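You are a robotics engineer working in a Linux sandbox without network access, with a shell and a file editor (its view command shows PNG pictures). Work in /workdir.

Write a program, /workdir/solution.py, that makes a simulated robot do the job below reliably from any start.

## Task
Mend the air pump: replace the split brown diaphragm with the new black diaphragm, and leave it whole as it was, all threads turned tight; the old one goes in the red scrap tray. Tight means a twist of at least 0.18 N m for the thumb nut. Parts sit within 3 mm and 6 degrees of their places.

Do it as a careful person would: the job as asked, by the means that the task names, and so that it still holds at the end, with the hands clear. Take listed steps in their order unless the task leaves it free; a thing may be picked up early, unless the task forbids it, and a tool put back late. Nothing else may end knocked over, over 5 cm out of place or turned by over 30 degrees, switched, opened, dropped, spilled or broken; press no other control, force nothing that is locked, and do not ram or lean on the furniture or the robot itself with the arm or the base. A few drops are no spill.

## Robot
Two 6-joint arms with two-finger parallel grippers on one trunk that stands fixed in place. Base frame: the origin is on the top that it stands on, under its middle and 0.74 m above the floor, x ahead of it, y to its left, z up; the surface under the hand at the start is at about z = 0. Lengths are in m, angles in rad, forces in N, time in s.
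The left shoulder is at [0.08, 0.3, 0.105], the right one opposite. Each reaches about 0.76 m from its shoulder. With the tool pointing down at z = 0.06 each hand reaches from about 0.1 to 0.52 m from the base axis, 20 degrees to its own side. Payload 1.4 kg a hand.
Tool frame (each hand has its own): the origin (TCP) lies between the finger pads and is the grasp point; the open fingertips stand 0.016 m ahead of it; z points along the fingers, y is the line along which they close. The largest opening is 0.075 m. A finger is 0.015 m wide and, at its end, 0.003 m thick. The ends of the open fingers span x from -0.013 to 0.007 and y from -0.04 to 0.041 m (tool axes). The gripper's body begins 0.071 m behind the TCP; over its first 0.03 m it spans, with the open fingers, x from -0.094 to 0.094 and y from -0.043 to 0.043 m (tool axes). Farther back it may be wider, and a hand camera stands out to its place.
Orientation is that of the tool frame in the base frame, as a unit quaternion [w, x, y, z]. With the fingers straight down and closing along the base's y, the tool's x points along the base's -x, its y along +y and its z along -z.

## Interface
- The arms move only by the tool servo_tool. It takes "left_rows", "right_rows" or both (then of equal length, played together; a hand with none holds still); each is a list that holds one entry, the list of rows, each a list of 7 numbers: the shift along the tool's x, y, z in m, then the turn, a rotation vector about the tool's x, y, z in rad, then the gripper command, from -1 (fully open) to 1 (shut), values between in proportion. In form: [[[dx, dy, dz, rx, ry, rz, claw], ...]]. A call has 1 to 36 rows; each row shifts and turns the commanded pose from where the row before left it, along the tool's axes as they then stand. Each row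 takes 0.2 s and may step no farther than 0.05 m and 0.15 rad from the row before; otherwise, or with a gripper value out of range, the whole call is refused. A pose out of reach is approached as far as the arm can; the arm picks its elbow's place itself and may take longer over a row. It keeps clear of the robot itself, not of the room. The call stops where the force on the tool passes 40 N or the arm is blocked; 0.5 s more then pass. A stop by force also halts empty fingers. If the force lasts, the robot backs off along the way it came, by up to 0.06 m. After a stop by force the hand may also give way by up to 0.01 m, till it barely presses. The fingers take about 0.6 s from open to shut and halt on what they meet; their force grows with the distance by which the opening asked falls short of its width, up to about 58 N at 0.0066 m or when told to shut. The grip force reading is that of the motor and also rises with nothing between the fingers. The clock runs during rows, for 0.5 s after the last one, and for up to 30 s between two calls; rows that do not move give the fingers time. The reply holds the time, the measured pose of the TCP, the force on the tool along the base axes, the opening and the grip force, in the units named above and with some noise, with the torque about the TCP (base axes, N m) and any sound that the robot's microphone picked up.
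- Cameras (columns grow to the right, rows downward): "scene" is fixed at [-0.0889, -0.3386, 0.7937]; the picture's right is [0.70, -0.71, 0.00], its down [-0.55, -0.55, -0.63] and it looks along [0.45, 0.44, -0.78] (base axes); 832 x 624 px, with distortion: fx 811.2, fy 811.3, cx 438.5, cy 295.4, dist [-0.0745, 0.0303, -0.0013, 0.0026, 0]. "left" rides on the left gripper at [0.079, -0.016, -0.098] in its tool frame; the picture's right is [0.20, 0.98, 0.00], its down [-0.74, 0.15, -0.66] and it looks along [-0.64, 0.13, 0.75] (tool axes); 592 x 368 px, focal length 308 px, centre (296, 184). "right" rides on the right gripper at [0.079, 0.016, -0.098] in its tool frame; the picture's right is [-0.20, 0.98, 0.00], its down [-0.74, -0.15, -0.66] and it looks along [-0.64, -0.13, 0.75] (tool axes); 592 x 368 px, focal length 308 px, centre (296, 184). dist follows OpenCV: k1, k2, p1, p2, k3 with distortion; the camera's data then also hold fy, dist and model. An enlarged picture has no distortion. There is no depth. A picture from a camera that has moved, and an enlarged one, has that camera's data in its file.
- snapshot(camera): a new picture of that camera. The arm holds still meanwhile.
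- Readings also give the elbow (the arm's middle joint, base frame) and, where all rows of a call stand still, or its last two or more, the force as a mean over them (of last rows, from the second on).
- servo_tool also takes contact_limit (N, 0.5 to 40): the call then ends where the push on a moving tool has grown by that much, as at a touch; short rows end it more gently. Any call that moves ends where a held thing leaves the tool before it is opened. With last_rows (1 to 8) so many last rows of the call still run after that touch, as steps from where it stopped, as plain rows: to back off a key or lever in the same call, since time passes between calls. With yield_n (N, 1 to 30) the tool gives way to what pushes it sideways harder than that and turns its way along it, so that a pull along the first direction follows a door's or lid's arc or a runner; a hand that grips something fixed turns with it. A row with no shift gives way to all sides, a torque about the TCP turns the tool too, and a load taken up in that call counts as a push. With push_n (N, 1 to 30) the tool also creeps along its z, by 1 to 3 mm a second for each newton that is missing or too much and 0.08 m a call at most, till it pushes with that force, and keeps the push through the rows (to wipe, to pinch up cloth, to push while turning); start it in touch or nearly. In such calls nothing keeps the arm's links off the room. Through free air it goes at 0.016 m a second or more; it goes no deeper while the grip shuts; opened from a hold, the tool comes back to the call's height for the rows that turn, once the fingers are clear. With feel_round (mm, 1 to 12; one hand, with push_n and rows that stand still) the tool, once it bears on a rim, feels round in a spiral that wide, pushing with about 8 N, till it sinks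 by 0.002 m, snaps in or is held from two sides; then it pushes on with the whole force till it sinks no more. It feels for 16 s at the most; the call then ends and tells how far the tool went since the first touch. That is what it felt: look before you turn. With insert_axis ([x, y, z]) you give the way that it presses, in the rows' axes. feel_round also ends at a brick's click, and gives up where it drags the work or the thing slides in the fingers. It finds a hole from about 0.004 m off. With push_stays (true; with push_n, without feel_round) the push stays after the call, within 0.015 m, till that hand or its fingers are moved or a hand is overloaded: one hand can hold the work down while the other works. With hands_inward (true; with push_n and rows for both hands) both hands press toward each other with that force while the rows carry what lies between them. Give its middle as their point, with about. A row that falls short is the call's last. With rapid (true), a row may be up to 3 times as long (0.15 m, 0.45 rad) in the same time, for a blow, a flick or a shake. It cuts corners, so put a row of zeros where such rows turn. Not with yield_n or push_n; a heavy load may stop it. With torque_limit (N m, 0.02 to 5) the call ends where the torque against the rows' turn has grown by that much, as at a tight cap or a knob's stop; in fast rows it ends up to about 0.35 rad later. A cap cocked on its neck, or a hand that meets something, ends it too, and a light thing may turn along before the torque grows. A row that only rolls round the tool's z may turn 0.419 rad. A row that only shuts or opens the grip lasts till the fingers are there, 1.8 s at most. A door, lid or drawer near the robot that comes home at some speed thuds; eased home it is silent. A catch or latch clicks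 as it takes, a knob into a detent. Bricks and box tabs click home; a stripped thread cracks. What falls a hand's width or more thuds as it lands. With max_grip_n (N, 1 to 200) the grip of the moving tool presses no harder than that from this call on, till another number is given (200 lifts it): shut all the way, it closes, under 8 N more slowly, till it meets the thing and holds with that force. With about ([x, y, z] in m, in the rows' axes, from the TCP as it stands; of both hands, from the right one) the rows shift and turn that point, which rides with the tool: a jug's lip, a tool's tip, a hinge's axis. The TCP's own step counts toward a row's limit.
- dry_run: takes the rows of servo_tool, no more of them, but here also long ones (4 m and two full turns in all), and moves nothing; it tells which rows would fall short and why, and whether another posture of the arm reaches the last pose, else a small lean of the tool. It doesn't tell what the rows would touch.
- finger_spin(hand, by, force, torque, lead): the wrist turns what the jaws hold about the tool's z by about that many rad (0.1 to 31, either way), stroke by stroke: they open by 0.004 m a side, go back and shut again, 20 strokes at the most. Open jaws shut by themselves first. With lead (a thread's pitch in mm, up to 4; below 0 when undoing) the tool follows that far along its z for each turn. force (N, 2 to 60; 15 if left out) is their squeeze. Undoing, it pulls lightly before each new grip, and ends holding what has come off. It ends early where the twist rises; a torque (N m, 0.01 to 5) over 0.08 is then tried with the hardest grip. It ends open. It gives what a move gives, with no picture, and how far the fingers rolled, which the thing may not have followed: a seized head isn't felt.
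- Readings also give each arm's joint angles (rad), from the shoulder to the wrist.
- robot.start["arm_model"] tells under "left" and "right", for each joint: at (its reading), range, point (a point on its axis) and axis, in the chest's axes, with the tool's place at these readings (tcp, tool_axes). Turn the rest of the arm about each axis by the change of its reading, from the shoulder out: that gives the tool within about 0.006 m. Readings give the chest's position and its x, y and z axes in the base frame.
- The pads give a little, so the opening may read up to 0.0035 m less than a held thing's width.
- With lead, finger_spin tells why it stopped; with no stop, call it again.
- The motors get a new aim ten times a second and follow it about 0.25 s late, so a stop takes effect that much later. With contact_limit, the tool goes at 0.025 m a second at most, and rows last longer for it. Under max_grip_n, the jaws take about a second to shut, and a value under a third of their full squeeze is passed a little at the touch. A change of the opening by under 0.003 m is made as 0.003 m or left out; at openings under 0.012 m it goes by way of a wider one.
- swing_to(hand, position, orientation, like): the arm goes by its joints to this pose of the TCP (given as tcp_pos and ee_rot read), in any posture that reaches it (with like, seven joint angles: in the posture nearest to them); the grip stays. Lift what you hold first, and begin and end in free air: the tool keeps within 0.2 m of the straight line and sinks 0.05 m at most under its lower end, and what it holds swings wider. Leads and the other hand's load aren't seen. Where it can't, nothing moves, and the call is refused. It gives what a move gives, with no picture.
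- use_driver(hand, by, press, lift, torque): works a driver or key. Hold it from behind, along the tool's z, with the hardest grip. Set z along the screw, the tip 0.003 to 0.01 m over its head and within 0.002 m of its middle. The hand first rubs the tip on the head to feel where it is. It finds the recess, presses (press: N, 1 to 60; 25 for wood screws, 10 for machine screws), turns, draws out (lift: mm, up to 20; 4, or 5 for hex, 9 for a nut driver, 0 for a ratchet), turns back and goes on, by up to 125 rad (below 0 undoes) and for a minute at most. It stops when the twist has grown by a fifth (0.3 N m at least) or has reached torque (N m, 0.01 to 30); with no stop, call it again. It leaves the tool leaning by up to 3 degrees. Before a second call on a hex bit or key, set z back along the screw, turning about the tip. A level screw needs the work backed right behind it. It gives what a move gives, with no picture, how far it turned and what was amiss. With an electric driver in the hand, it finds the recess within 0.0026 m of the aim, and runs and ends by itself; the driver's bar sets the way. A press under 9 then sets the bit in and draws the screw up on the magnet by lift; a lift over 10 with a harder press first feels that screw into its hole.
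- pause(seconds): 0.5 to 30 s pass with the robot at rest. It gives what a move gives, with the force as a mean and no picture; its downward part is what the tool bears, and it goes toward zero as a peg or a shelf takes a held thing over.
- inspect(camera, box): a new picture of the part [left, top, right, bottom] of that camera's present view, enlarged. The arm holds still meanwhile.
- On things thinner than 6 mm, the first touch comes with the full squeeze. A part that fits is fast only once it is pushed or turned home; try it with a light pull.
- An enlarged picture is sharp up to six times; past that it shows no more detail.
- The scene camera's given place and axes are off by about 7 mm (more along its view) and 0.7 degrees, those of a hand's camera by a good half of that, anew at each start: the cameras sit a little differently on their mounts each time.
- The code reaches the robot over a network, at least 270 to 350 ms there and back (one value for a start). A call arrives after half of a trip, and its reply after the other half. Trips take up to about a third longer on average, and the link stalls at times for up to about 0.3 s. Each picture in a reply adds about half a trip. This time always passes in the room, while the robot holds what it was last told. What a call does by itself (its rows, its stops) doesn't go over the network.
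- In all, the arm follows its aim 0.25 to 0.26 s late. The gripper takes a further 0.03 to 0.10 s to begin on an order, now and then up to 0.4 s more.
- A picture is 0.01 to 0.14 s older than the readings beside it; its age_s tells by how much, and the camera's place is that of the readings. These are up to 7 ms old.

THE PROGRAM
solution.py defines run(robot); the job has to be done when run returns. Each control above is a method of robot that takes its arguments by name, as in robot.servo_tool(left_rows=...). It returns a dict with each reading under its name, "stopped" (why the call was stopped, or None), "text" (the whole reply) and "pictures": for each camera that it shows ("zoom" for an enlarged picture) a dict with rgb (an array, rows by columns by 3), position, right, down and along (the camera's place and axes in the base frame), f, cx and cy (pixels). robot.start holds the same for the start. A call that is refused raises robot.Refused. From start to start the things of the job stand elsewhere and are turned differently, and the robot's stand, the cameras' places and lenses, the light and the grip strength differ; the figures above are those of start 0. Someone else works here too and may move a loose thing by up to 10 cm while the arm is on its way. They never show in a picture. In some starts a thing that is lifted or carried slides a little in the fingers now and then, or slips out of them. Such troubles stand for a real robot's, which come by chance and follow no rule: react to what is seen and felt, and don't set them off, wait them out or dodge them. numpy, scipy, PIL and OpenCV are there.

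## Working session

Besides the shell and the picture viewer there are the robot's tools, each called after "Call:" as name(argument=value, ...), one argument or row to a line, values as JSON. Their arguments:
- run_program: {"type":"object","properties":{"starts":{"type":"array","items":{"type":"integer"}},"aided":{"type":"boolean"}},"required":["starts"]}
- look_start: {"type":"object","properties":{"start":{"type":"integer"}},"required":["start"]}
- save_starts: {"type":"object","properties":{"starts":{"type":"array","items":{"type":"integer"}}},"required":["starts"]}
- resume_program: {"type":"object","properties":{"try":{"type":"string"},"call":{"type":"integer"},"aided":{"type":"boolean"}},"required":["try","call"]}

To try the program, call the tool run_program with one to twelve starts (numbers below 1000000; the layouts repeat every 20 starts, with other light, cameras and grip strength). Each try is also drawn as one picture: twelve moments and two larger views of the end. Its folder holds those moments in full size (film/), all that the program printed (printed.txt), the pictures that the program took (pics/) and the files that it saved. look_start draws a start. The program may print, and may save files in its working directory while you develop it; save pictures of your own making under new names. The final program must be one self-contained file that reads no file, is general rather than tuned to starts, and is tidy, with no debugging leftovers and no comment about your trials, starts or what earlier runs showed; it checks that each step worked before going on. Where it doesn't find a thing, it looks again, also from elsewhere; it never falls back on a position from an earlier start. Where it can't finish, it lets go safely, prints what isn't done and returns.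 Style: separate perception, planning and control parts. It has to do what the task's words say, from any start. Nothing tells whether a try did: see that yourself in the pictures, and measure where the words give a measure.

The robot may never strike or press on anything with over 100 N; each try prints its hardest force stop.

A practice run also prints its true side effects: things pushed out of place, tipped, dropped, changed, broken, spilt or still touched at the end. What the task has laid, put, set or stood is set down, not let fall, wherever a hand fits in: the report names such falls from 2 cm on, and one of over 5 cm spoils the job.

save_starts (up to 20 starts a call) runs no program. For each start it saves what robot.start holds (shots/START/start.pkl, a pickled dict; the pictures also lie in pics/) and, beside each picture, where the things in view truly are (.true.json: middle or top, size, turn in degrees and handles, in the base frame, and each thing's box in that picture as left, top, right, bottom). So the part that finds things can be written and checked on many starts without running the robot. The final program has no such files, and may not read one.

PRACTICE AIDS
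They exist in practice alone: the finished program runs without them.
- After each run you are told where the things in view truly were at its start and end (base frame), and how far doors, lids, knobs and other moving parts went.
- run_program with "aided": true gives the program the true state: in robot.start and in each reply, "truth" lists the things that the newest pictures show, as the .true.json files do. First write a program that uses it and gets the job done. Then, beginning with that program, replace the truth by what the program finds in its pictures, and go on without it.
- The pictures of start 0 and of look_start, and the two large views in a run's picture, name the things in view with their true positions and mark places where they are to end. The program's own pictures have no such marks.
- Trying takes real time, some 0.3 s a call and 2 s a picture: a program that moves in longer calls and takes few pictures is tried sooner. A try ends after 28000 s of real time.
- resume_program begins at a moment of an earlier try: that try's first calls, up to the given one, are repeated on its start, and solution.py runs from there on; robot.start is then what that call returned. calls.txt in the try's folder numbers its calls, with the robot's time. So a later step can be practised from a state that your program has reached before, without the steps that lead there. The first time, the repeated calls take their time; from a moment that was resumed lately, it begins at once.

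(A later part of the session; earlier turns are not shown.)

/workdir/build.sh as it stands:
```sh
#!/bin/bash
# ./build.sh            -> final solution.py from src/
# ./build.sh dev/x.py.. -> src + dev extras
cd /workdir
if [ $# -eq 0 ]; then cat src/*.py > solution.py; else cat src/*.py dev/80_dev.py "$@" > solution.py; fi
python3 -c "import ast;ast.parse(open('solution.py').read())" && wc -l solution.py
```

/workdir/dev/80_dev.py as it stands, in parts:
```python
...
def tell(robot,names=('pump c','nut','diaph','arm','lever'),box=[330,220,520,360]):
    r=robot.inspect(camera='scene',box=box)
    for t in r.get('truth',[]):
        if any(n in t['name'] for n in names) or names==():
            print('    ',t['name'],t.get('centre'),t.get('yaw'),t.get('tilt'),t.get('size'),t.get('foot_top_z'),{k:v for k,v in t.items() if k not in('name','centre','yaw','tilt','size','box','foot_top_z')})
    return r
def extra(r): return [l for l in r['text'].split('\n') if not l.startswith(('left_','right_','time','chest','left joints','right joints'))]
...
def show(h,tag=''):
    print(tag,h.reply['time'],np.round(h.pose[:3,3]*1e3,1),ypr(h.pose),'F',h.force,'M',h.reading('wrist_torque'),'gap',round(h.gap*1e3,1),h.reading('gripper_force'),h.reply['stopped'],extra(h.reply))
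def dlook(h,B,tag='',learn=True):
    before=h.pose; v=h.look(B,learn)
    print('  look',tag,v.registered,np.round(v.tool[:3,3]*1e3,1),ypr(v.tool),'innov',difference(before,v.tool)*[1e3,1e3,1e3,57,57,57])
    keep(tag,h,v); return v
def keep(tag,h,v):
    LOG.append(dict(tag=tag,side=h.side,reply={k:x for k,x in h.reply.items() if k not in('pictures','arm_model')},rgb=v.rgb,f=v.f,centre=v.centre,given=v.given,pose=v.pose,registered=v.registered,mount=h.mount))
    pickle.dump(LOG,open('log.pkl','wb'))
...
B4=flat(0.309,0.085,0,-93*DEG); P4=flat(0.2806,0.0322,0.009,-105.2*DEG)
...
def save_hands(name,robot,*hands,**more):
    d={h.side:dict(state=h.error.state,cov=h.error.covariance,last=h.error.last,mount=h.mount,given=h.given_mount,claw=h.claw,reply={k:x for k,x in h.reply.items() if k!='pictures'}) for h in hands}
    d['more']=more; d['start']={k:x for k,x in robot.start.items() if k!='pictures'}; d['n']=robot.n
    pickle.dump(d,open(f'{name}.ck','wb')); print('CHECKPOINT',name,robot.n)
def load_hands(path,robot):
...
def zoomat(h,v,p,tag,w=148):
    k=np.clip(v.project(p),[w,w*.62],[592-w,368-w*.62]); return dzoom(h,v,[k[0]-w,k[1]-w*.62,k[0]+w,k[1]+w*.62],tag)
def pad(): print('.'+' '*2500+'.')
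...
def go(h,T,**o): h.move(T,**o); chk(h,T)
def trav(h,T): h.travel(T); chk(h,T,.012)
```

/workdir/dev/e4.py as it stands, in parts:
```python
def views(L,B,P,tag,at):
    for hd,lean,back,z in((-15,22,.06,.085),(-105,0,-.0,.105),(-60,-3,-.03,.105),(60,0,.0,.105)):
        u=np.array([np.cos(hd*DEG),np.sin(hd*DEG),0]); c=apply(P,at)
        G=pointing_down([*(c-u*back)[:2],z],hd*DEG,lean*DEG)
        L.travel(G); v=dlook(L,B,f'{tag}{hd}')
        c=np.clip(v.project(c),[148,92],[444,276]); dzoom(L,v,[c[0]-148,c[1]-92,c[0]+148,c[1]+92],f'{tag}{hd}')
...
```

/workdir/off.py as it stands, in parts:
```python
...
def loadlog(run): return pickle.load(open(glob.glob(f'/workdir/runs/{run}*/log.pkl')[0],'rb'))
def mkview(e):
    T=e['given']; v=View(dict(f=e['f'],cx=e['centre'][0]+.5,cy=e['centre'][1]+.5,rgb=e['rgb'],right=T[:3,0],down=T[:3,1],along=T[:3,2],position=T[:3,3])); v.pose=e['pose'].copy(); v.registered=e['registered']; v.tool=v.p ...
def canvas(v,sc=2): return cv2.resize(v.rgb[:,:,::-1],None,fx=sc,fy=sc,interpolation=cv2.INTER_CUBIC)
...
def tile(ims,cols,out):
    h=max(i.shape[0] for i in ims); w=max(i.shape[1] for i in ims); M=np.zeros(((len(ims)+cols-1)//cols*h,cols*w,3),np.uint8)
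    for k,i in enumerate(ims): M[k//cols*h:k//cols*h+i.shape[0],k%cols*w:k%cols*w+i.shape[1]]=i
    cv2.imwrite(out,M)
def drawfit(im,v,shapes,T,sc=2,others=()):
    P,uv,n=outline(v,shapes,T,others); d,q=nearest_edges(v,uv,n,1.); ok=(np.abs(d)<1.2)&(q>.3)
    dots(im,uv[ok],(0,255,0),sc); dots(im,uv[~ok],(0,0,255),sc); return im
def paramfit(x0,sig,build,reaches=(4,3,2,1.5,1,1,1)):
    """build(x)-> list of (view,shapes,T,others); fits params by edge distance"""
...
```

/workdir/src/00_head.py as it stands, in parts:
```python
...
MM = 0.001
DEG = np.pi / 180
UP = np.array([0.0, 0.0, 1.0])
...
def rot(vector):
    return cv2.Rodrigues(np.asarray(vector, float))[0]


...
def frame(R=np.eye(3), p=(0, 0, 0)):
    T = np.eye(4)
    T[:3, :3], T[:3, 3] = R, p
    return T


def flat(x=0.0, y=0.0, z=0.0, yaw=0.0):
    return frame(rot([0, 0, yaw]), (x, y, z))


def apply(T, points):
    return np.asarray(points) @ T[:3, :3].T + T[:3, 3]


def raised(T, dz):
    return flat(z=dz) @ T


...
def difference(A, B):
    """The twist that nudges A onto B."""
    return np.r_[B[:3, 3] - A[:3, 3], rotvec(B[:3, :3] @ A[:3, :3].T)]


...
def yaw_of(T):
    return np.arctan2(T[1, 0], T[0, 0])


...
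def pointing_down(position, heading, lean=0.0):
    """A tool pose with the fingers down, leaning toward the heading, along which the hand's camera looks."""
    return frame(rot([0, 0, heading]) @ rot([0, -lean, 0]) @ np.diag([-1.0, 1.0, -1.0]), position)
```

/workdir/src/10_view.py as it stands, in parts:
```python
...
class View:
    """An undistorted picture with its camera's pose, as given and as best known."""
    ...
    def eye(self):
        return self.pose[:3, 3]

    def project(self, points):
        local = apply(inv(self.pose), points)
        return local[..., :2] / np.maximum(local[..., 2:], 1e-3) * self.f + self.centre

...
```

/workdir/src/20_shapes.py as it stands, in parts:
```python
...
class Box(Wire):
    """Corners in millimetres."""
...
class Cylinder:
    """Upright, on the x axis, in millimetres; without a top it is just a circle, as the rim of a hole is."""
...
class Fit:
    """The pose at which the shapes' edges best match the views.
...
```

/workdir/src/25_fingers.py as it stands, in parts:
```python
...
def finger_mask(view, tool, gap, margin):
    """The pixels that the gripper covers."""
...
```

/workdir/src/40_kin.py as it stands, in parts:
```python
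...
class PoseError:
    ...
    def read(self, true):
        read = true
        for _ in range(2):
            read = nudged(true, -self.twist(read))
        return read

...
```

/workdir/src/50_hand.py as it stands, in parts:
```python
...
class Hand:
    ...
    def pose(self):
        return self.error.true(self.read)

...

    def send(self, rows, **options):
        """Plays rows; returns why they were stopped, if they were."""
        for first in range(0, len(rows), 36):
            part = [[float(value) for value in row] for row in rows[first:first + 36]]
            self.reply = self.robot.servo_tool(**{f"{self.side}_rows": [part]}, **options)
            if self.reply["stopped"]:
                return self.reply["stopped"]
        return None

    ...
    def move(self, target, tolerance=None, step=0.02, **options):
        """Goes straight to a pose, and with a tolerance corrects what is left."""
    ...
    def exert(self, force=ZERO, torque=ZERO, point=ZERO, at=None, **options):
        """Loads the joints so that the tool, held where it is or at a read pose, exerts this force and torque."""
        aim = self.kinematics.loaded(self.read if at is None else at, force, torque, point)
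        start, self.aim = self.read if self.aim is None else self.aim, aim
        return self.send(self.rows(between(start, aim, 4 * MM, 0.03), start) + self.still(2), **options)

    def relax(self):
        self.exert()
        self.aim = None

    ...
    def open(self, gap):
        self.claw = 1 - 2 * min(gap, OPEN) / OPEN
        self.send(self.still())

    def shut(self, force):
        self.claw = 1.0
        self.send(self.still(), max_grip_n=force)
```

View /workdir/v/a.png

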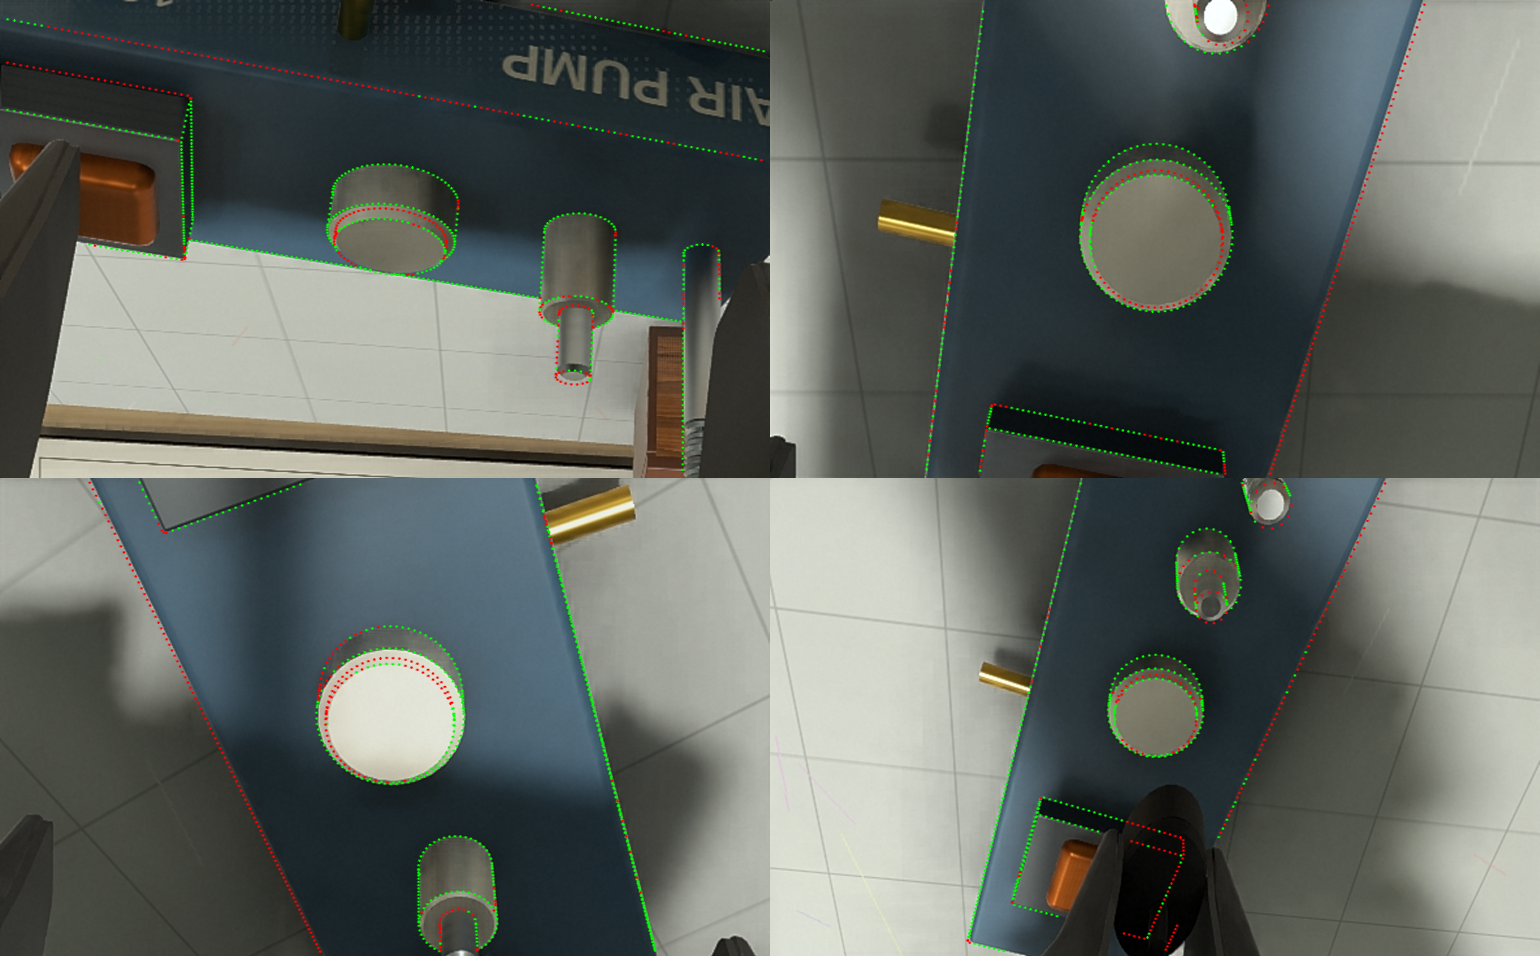

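```bash
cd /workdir
cat > t19.py <<'EOF'
exec(open('off.py').read())
a=loadlog('021'); b=loadlog('022')
ims=[]
for e in(a[14],a[15],a[16],a[20],b[0],b[1]):
    im=(255*(e['rgb'][90:250,220:380,::-1]/255.)**.55).astype(np.uint8); ims.append(cv2.resize(im,None,fx=3,fy=3,interpolation=cv2.INTER_CUBIC))
for e in(a[12],a[17],a[21]): ims.append((255*(e['rgb'][:,56:536,::-1]/255.)**.5).astype(np.uint8))
tile(ims,3,'v/a.png')
EOF
python3 t19.py
```

```text
(no output)
```

View /workdir/v/a.png

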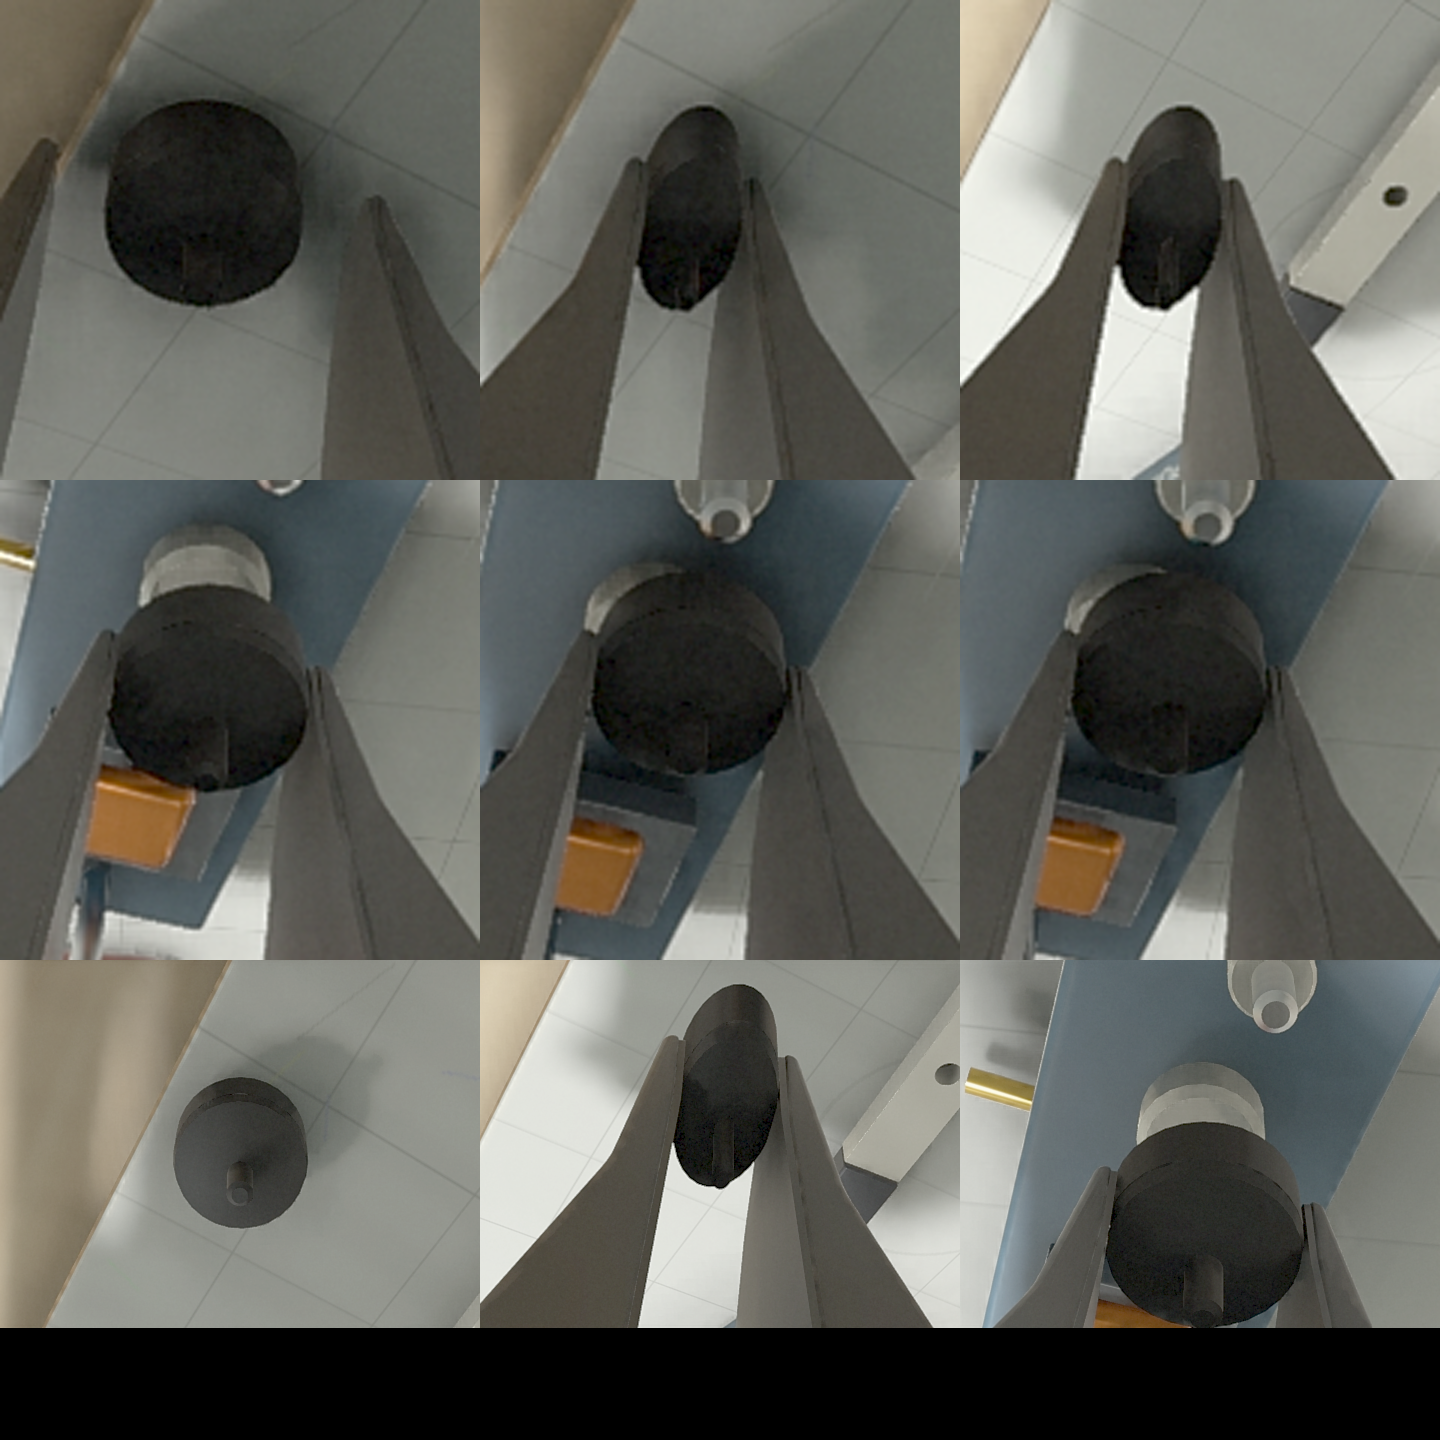

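```bash
cd /workdir; cat > t20.py <<'EOF'
exec(open('off.py').read())
def V(log,i):
    e=log[i]; v=mkview(e); t=mkview(log[i-(1 if e['tag'].endswith('z') else 0)]).tool; v.tool=t; v.covered=finger_mask(v,t,e['reply'][e['side']+'_finger_gap'],int(3*v.f/308)); return v
if __name__=='__main__':
  a=loadlog('021'); b=loadlog('022')
  vs=[V(a,i) for i in(11,12,13,14,9)]
  def sh(x): return [Cylinder(0,x[2],0,x[3]),Cylinder(0,x[4],x[3],x[5]),Cylinder(0,x[6],x[5],x[7]),Cylinder(0,x[8],x[9])]
  x,s=paramfit([0,0,14,10,14,14,2.6,25,1.5,26],[2,2,.5,1,.5,1,.4,1,.4,1],lambda x:[(v,sh(x),flat(.191+x[0]*MM,.235+x[1]*MM,.009),()) for v in vs]); print(x,s,sep='\n')
  D=[Cylinder(0,14,0,14),Cylinder(0,2.7,14,25),Cylinder(0,1.5,26)]
  ims=[]
  def g(v): im=canvas(v,1.3); return (255*(im/255.)**.55).astype(np.uint8)
  ims.append(drawfit(g(vs[1]),vs[1],sh(x),flat(.191+x[0]*MM,.235+x[1]*MM,.009),1.3))
  for log,ids in((a,[20]),(a,[21]),(b,[0]),(b,[1]),(b,[2])):
    vv=[V(log,i) for i in ids]; G=vv[0].tool@frame(np.diag([-1.,1,-1]),[0,0,.019])
    best=max((Fit(vv,D,G,[2*MM,.7*MM,4*MM,.01,.1,0],start=G@flat(dx*MM,0,dz*MM)) for dx in(-2,2) for dz in(-5,-2,1)),key=lambda f:f.support)
    print(ids,difference(np.eye(4),inv(G)@best.pose)*[1e3,1e3,1e3,57,57,57],best.support,best.sigma*[1e3,1e3,1e3,57,57,57]); ims.append(drawfit(g(vv[0]),vv[0],D,best.pose,1.3))
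  tile(ims[:4],2,'v/a.png')
EOF
python3 t20.py
```

```text
[-0.43  0.31 13.95 10.09 13.63 12.14  2.5  24.91  1.54 25.74]
[0.05 0.08 0.05 0.35 0.06 0.23 0.11 0.38 0.16 0.41]
[20] [ 1.08  0.41 -3.33 -0.11  3.14 -0.  ] 0.486723280705965 [0.87 0.29 1.06 0.53 1.46 0.  ]
[21] [ 2.52  0.44 -4.8  -0.19  0.1  -0.  ] 0.461112142371145 [0.25 0.09 0.3  0.31 0.44 0.  ]
[0] [ 0.4   0.33 -5.53 -0.    1.77 -0.  ] 0.40085657675497655 [0.86 0.27 1.14 0.52 1.61 0.  ]
[1] [ 0.68  0.39 -5.8  -0.04  2.14  0.  ] 0.41314038733890984 [0.85 0.27 1.15 0.53 1.7  0.  ]
[2] [ 0.56  0.37 -5.25 -0.03  1.04  0.  ] 0.39628232922698464 [0.84 0.27 1.15 0.54 1.78 0.  ]
```

View /workdir/v/a.png

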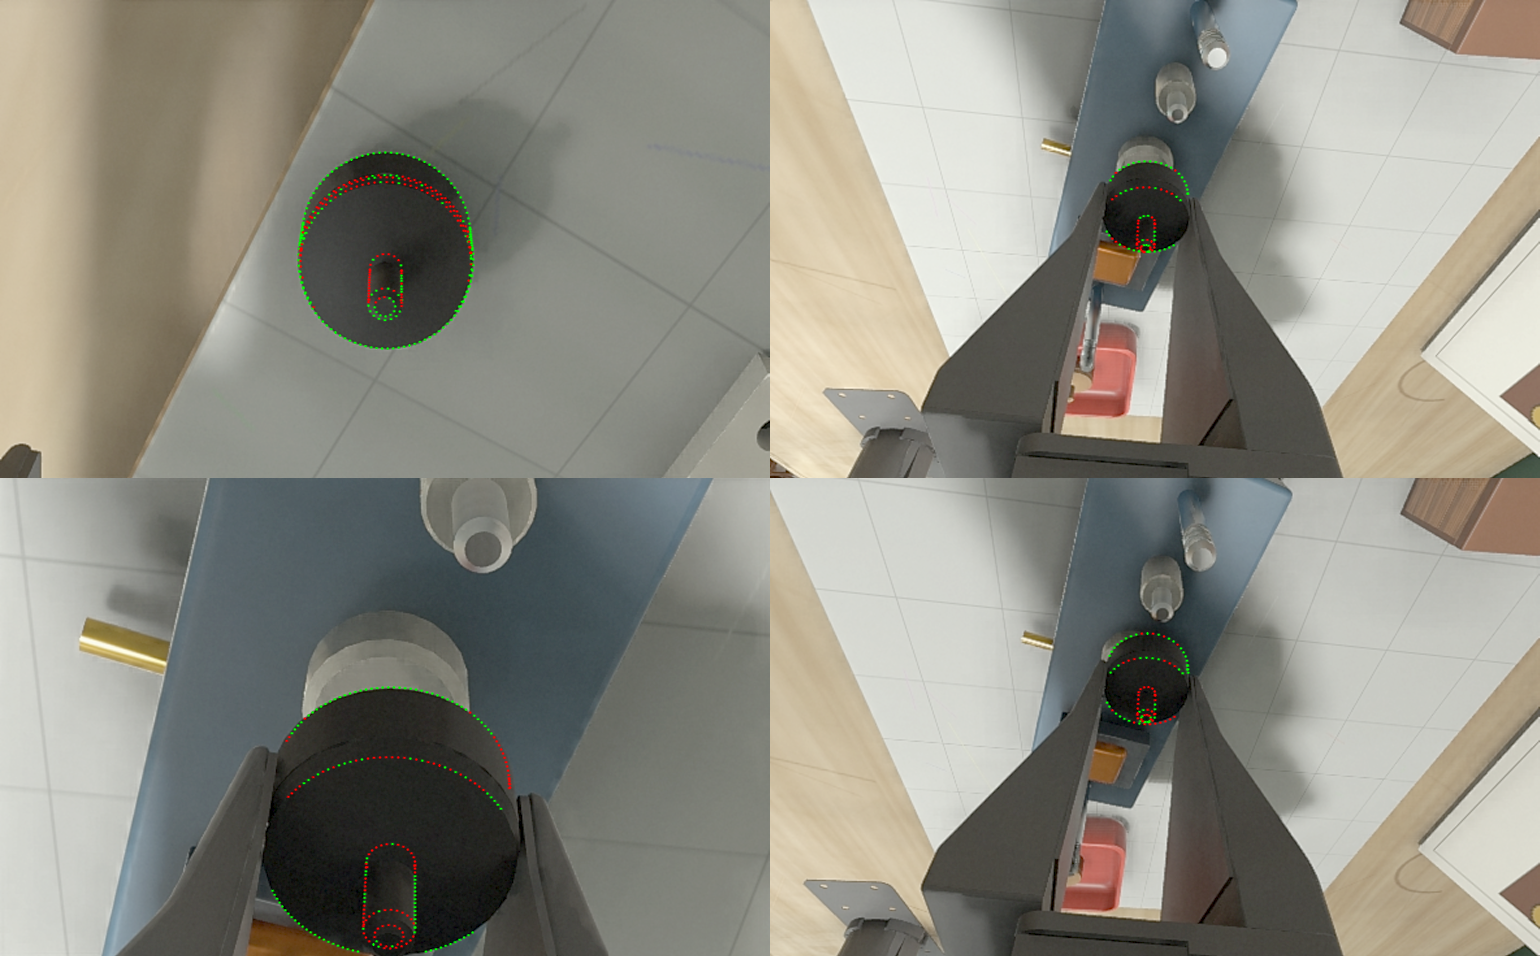

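```bash
cd /workdir; sed -i 's/D=\[Cylinder(0,14,0,14),Cylinder(0,2.7,14,25),Cylinder(0,1.5,26)\]/D=[Cylinder(0,13.9,0,12),Cylinder(0,2.5,12,25),Cylinder(0,1.5,26)]/; s/((a,\[20\]),(a,\[21\])/((a,[20]),(a,[21]),(a,[20,21])/' t20.py; python3 t20.py | tail -6
python3 - <<'EOF'
import pickle,glob
for r in('009','010','011','012','013'):
    try: log=pickle.load(open(glob.glob(f'/workdir/runs/{r}*/log.pkl')[0],'rb')); print(r,[(i,e['tag']) for i,e in enumerate(log)])
    except Exception as e: print(r,e)
EOF
```

```text
[20] [ 0.17  0.18 -0.56  0.    0.05  0.  ] 0.5009359990403232 [0.7  0.26 0.98 0.53 1.38 0.  ]
[21] [-0.56 -0.05  0.52 -0.29  0.62  0.  ] 0.5316943754835586 [0.22 0.08 0.27 0.3  0.61 0.  ]
[20, 21] [ 0.04  0.05 -0.03 -0.04 -2.16 -0.  ] 0.4792817301181475 [0.19 0.08 0.27 0.27 0.51 0.  ]
[0] [-0.41  0.1  -3.15 -0.04 -1.13 -0.  ] 0.42108585762475376 [0.74 0.25 1.09 0.53 1.73 0.  ]
[1] [-0.17  0.13 -3.52 -0.   -0.29 -0.  ] 0.45849100863384024 [0.72 0.24 1.07 0.53 1.55 0.  ]
[2] [-0.39  0.1  -2.43 -0.03 -2.9  -0.  ] 0.46816424521325467 [0.68 0.24 1.1  0.52 1.44 0.  ]
009 [(0, 'y60'), (1, 'y-60'), (2, 'y0'), (3, 'y-100'), (4, 'at'), (5, 'at'), (6, 'at'), (7, 'at'), (8, 'at')]
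010 [(0, 'y60'), (1, 'y-60'), (2, 'y0'), (3, 'y-100')]
011 [(0, 'nut held'), (1, 'nut heldz'), (2, 'carry'), (3, 'low'), (4, 'y90'), (5, 'y0'), (6, 'y-95')]
012 [(0, 'carry'), (1, 'cover'), (2, 'cover low'), (3, 'cover held'), (4, 'carry'), (5, 'open-105'), (6, 'open-105z'), (7, 'open-15'), (8, 'open-15z'), (9, 'open45'), (10, 'open45z'), (11, 'open-160'), (12, 'open-160z')]
013 [(0, 'lever-15'), (1, 'lever-15z'), (2, 'lever-105'), (3, 'lever-105z'), (4, 'lever-60'), (5, 'lever-60z'), (6, 'lever60'), (7, 'lever60z'), (8, 'pre'), (9, 'lever low'), (10, 'lever held'), (11, 'carry'), (12, 'low'), (13, 'lever parked'), (14, 'old-15'), (15, 'old-15z'), (16, 'old-105'), (17, 'old-105z'), (18, 'old-60'), (19, 'old-60z'), (20, 'old60'), (21, 'old60z'), (22, 'pre')]
```

```bash
cd /workdir
cat > t21.py <<'EOF'
__name__='x'
exec(open('t20.py').read())
a=loadlog('011'); b=loadlog('012'); c=loadlog('013')
tile([canvas(mkview(e),1.3) for e in(a[1],b[3],c[1],c[5],c[10],c[13])],2,'v/a.png')
EOF
python3 t21.py
```

```text
(no output)
```

View /workdir/v/a.png

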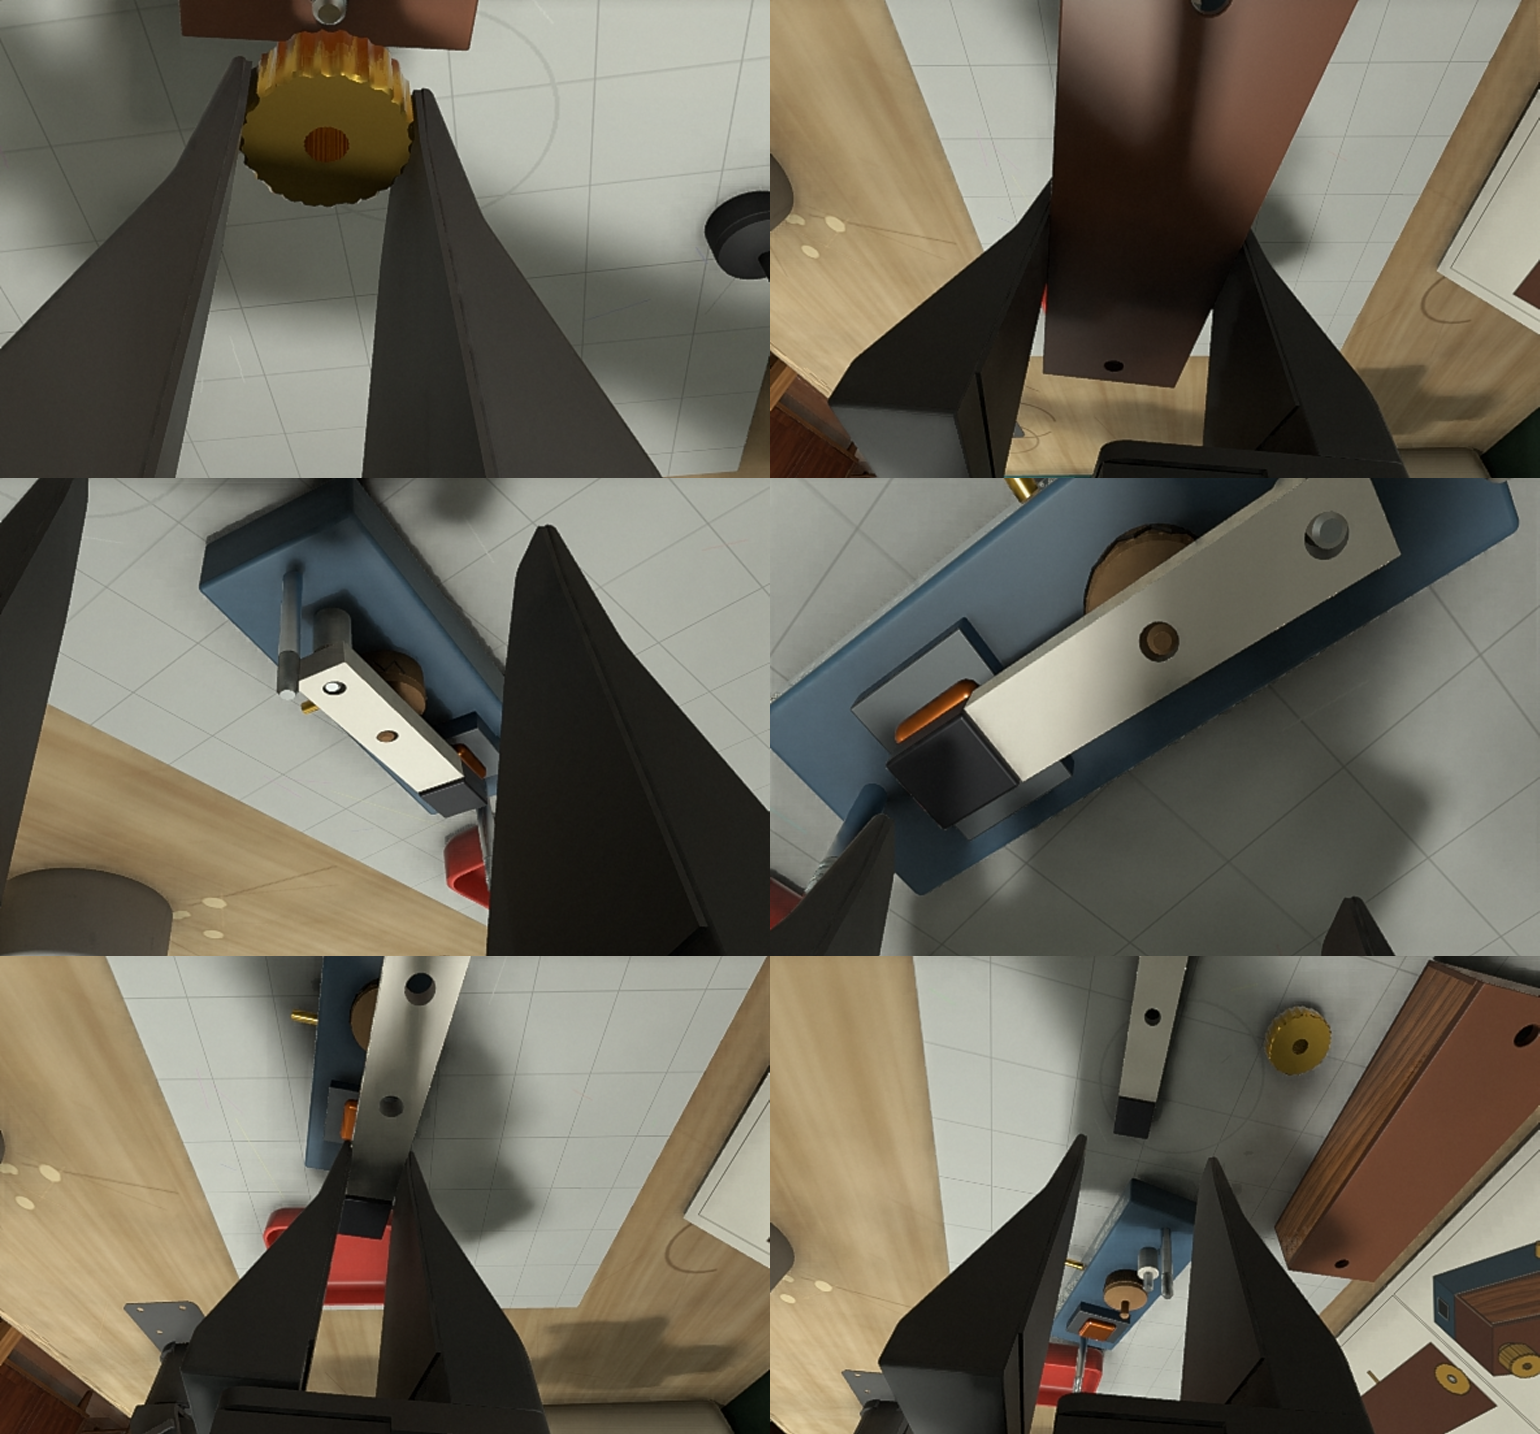

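```bash
cd /workdir; cat > t21.py <<'EOF'
__name__='x'
exec(open('t20.py').read())
a=loadlog('011'); b=loadlog('012'); c=loadlog('013'); d=loadlog('021')
S=[1e3,1e3,1e3,57,57,57]; ims=[]
# lever parked
vs=[V(d,i) for i in(11,13,14)]+[V(c,13)]
def sh(x): return [Box((-50,-x[3],0),(x[4],x[3],x[5])),Box((x[4],-x[3],0),(50,x[3],x[5])),Cylinder(x[6],x[7],x[5]),Cylinder(x[8],x[9],x[5])]
def B(x): return [(v,sh(x),flat(.269+x[0]*MM,.197+x[1]*MM,.009,(-90+x[2])*DEG),()) for v in vs]
x,s=paramfit([0,0,0,9,32,10,-41,3.3,-9,3.3],[2,2,2,.5,2,1,2,.5,2,.5],B); print('lever',x,s,sep='\n'); ims+= [drawfit(canvas(v,1.3),v,h,T,1.3) for v,h,T,_ in B(x)[:1]]
LV=sh(x)
P=flat(.281,.032,.009,-105.6*DEG)
vs=[V(c,i) for i in(0,1,2,3,4,5,6,7)]
CH=[Box((-78,-28,0),(78,28,21)),Cylinder(-66,3,22,67),Cylinder(66,3,22,67),Box((22,-19,22),(52,19,30))]
fp=Fit(vs,CH,P,[2*MM,2*MM,0,0,0,.03]); print(fp.pose[:3,3],yaw_of(fp.pose)/DEG,fp.support)
f=Fit(vs,LV,fp.pose@frame(rot([0,.07,0]),[-.003,0,.037]),[2*MM,2*MM,2*MM,.03,.05,.03]); print('lever on pump',difference(np.eye(4),inv(fp.pose)@f.pose)*S,f.support); ims.append(drawfit(canvas(vs[5],1.3),vs[5],LV,f.pose,1.3))
# cover parked
vs=[V(d,i) for i in(9,11,13,14)]+[V(c,13)]
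def sh(x): return [Box((-x[3],-x[4],0),(x[3],x[4],x[5])),Cylinder(-x[6],x[7],x[5]),Cylinder(x[6],x[7],x[5])]
def B(x): return [(v,sh(x),flat(.401+x[0]*MM,.170+x[1]*MM,.009,(-90+x[2])*DEG),()) for v in vs]
x,s=paramfit([0,0,0,78,28,36,66,3.8],[2,2,2,1,1,1,1,.6],B); print('cover',x,s,sep='\n'); ims+= [drawfit(canvas(v,1.3),v,h,T,1.3) for v,h,T,_ in B(x)[1:2]]
# nut
vs=[V(d,i) for i in(11,13,14)]
def sh(x): return [Cylinder(0,x[2],x[3],x[4]),Cylinder(0,x[5],x[4]),Cylinder(0,x[6],0,x[3])]
def B(x): return [(v,sh(x),flat(.332+x[0]*MM,.279+x[1]*MM,.009),()) for v in vs]+[(v,sh(x),flat(.331+x[7]*MM,.209+x[8]*MM,.009),()) for v in vs+[V(c,13),V(d,9)]]
x,s=paramfit([0,0,12.8,5,16,3.3,8,0,0],[2,2,.5,1,1,.5,2,2,2],B); print('nut',x,s,sep='\n'); 
v=V(a,1); G=v.tool@frame(np.diag([-1.,1,-1]),[0,0,.0205]); f=Fit([v],sh(x),G,[2*MM,.7*MM,4*MM,.01,.1,0]); print('nut held',difference(np.eye(4),inv(G)@f.pose)*S,f.support,f.sigma*S); ims.append(drawfit(canvas(v,1.3),v,sh(x),f.pose,1.3))
tile(ims,2,'v/a.png')
EOF
python3 t21.py
```

```text
lever
[ -0.45   0.51   0.98   9.13  29.6    7.62 -40.92   3.17  -8.33   3.18]
[0.16 0.21 0.24 0.12 0.33 0.28 0.35 0.2  0.5  0.3 ]
[0.28 0.03 0.01] -105.31530871012811 0.5743045115920062
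lever on pump [-3.19  0.14 38.14 -0.75  4.52 -0.18] 0.751988530275781
cover
[-0.29  0.45 -0.1  77.55 28.   35.34 65.81  3.57]
[0.22 0.2  0.16 0.2  0.17 0.15 0.47 0.32]
nut
[-0.95  0.96 12.1   4.78 15.63  2.66  7.2  -0.7   0.82]
[0.38 0.17 0.11 0.33 0.25 0.21 0.41 0.29 0.2 ]
nut held [-0.32 -0.37  0.31  0.08 -0.34 -0.  ] 0.4461055547878639 [0.64 0.22 0.7  0.53 0.91 0.  ]
```

View /workdir/v/a.png

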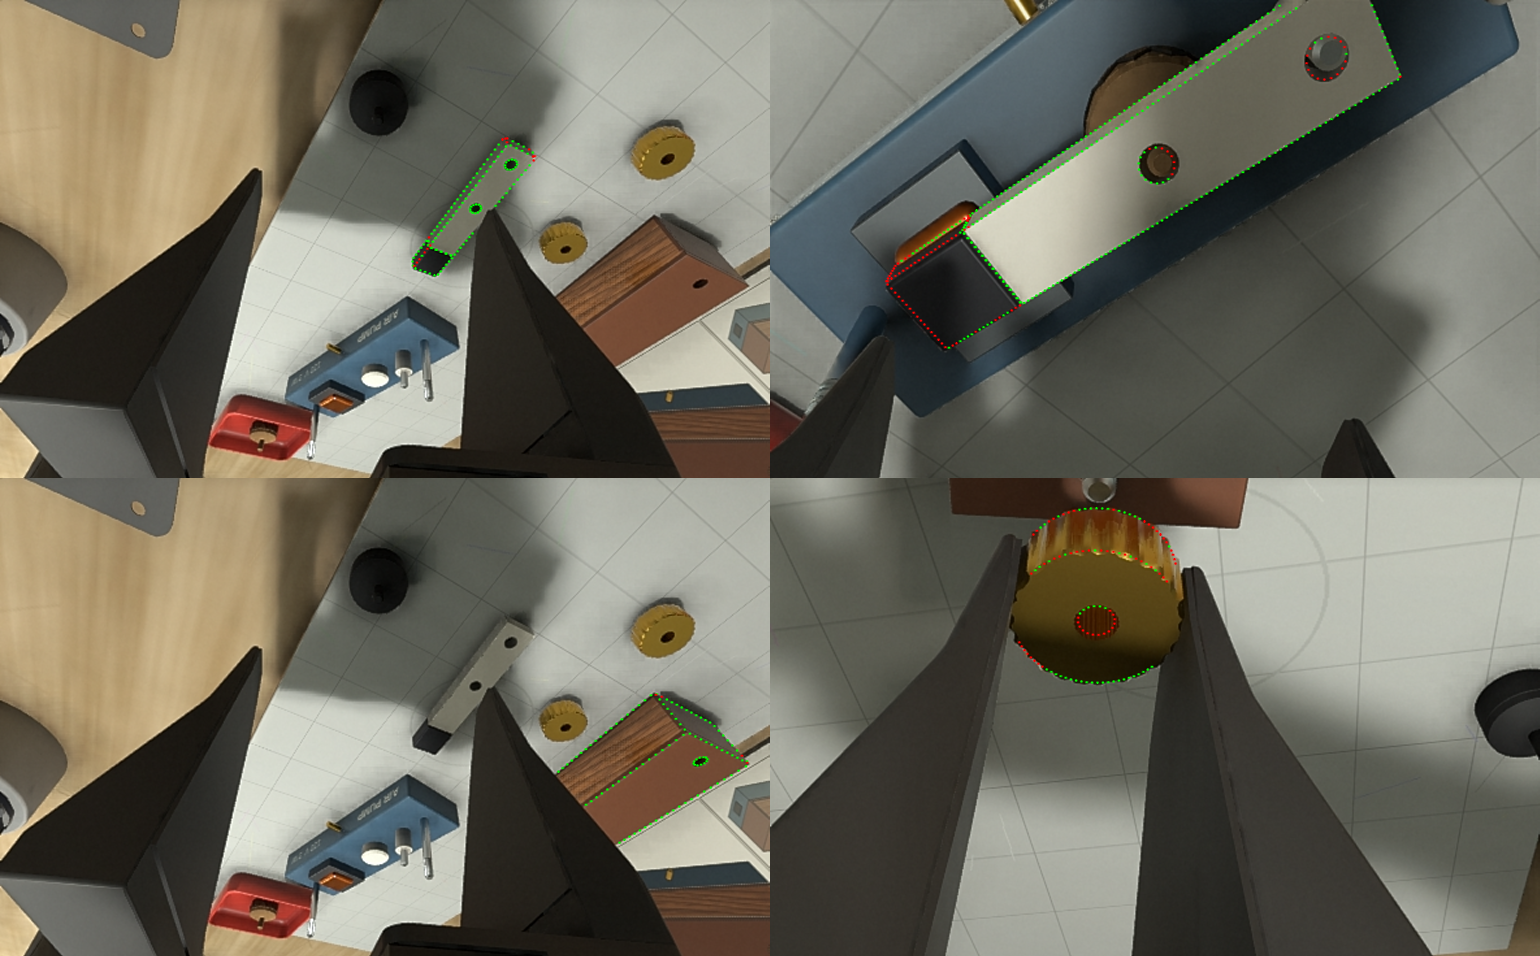

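```bash
cd /workdir
cat > src/30_parts.py <<'EOF'


# ======================================================================================
# Perception: the parts, in millimetres, each with its origin under its middle
# ======================================================================================

STUDS = [Cylinder(x, 3, 22, 66) for x in (-66, 66)] + [Cylinder(x, 2, 67) for x in (-66, 66)]
CHASSIS = [Box((-77.5, -27.7, 0), (77.5, 27.7, 21)), Cylinder(-44, 6, 22, 38), Cylinder(-44, 2.7, 38, 48),
           Box((22, -19, 22), (52, 19, 30))] + STUDS
BOSS = [Cylinder(-12, 10.5, 22, 29.5), Cylinder(-12, 9.1, 31)]
DIAPHRAGM = [Cylinder(0, 13.9, 0, 12), Cylinder(0, 2.5, 12, 25), Cylinder(0, 1.5, 26)]
LEVER = [Box((-50, -9, 0), (30, 9, 8)), Box((30, -9, 0), (50, 9, 9)), Cylinder(-41, 3.3, 8), Cylinder(-9, 3.3, 8)]
COVER = [Box((-77.7, -27.9, 0), (77.7, 27.9, 35.6)), Cylinder(-66, 3.7, 36), Cylinder(66, 3.7, 36)]
NUT = [Cylinder(0, 7.5, 0, 5), Cylinder(0, 12.4, 5, 16), Cylinder(0, 3.1, 16)]
EOF
python3 - <<'EOF'
s=open('src/50_hand.py').read()
s=s.replace('''    def send(self''','''    def close_up(self, view, points):
        """An enlarged picture of what lies round these points, posed like the view just taken."""
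        uv = view.project(points)
        half = np.clip((np.ptp(uv, axis=0) / view.size).max() / 2, 0.12, 0.5) * view.size
        middle = np.clip((uv.min(0) + uv.max(0)) / 2, half, view.size - half)
        box = [int(value) for value in np.r_[middle - half, middle + half]]
        zoom = View(self.robot.inspect(camera=self.side, box=box)["pictures"]["zoom"])
        zoom.pose = view.pose @ inv(view.given) @ zoom.given
        zoom.tool = zoom.pose @ inv(self.mount)
        zoom.covered = finger_mask(zoom, zoom.tool, view.gap, int(2 * zoom.f / view.f))
        return zoom

    def send(self''')
open('src/50_hand.py','w').write(s)
EOF
cat >> dev/80_dev.py <<'EOF'
SC=np.array([1e3,1e3,1e3,57.3,57.3,57.3])
def corners(T,half,z0,z1): return apply(T,np.array([(x*half[0],y*half[1],z) for x in(-1,1) for y in(-1,1) for z in(z0,z1)])*MM)
def best_fit(views,shapes,guess,spread,others=(),shifts=((0,0,0),)):
    start=max((Fit(views[:1],shapes,guess,spread,others,start=guess@flat(*np.array(d)*MM),reaches=(4,2,1.5,1)) for d in shifts),key=lambda f:f.support).pose
    return Fit(views,shapes,guess,spread,others,start=start,reaches=(4,3,2,1.5,1,1))
def insert(h,B,P,pump,shapes,grasp,seat,entry,hover,half,top,tag,spin=0):
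    """seat: part pose in pump frame; entry: height of first contact above seat"""
    def at(dz): return raised(P@seat,dz)@inv(grasp)
    G=at(entry+hover); go(h,raised(G,.003)); go(h,G,tolerance=.001)
    for k,dz in enumerate((hover,.006,.002)):
        if k: h.move(at(entry+dz),step=.003)
        v=dlook(h,B,f'{tag}{k}'); held=v.tool@grasp; vs=[v]
        if k==0: z=h.close_up(v,np.r_[corners(held,half,0,top),corners(raised(P@seat,entry),(8,8),-8,0)]); keep(tag+'z',h,z); vs.append(z)
        f=best_fit(vs,shapes,held,[2*MM,.7*MM,4*MM,.01,.1,spin] if k==0 else [.3*MM,.2*MM,.5*MM,.003,.01,spin/5],shifts=[(0,0,0),(0,0,-4),(-2,0,-2),(2,0,-2)] if k==0 else [(0,0,0)])
        print('   held',difference(np.eye(4),inv(held)@f.pose)*SC,round(f.support,2),f.sigma*SC); grasp=inv(v.tool)@f.pose
        p=Fit(vs,pump,P,[1.5*MM,1.5*MM,0,0,0,.01],[(shapes,f.pose)]); print('   pump',difference(np.eye(4),inv(P)@p.pose)*SC,round(p.support,2),p.count,p.sigma*SC)
        if k==0: P=p.pose
        print('   OFF',difference(np.eye(4),inv(P@seat)@f.pose)*SC)
    for i in range(3):
        off=difference(h.pose,at(entry+.001))
        if i and norm(off[:2])<.0005: break
        h.move(at(entry+.001)); print('   pre',difference(np.eye(4),inv(P@seat)@h.pose@grasp)*SC)
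    for dz in(-.002,-.004):
        h.move(at(entry+dz),step=.001); print('   in',difference(np.eye(4),inv(P@seat)@h.pose@grasp)*SC,h.force,extra(h.reply))
    return P,grasp
EOF
cat > dev/e11.py <<'EOF'
def run(robot):
    robot,(L,R),_=load_hands('/workdir/runs/021_start4/new.ck',robot); B=B4; FL=np.diag([-1.,1,-1])
    P=flat(.2808,.0328,.009,-105.45*DEG)
    seat=flat(-.012,0,.022,7.5*DEG)
    P,grasp=insert(L,B,P,CHASSIS+BOSS,DIAPHRAGM,frame(FL,[0,0,.019]),seat,.009,.014,(16,16),26,'dia'); tip=grasp[:3,3]
    tell(robot,('chassis','new'))
    if (L.pose@grasp)[2,3]>.0392: return pad()
    for f in(3,5,7,9,12,15,18,21,25):
        L.exert(-f*UP,point=tip); show(L,f'F{f}')
        if extra(L.reply): tell(robot,('chassis','new'))
    tell(robot,('chassis','new'))
    L.relax(); show(L,'relaxed'); v=dlook(L,B,'seated'); L.open(.045); go(L,raised(L.pose,.05)); v=dlook(L,B,'new on'); zoomat(L,v,(P@seat)[:3,3],'new on',100); tell(robot,('chassis','new'))
    Lv=flat(.269,.197,.009,-89*DEG); L.open(.034)
    G=pointing_down(apply(Lv,[.03,0,.10]),-90*DEG); G=pointing_down(apply(Lv,[0,0,.10]),-90*DEG); trav(L,G); v=dlook(L,B,'lever'); z=L.close_up(v,corners(Lv,(55,14),0,10)); keep('leverz',L,z)
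    f=Fit([v,z],LEVER,Lv,[2*MM,2*MM,0,0,0,.03]); Lv=f.pose; print('lever',Lv[:3,3]*1e3,yaw_of(Lv)/DEG,f.support)
    G=pointing_down(apply(Lv,[.015,0,.0175]),yaw_of(Lv)); go(L,raised(G,.02)); v=dlook(L,B,'lever mid'); go(L,G,tolerance=.001); L.shut(20); show(L,'shut'); v=dlook(L,B,'lever gripped')
    grasp=inv(v.tool)@Lv; go(L,raised(G,.09)); v=dlook(L,B,'lever held')
    trav(L,pointing_down(apply(P,[.012,0,.10]),yaw_of(P)))
    save_hands('lever',robot,L,R,P=P,grasp=grasp)
    seat=flat(-.003,0,.038); pump=CHASSIS+[Cylinder(-12,13.9,22,34),Cylinder(-12,2.5,34,47)]
    P,grasp=insert(L,B,P,pump,LEVER,grasp,seat,.011,.012,(52,12),10,'lev',.03)
    tell(robot,('chassis','new','arm'))
    if (L.pose@grasp)[2,3]>.0565: return pad()
    L.move(raised(P@seat,-.001)@inv(grasp),step=.002); show(L,'lever down'); v=dlook(L,B,'lever down'); L.open(.034); go(L,raised(L.pose,.05)); v=dlook(L,B,'lever on'); tell(robot,('chassis','new','arm'))
    save_hands('leveron',robot,L,R,P=P)
    pad()
EOF
./build.sh dev/e11.py
```

```text
914 solution.py
```

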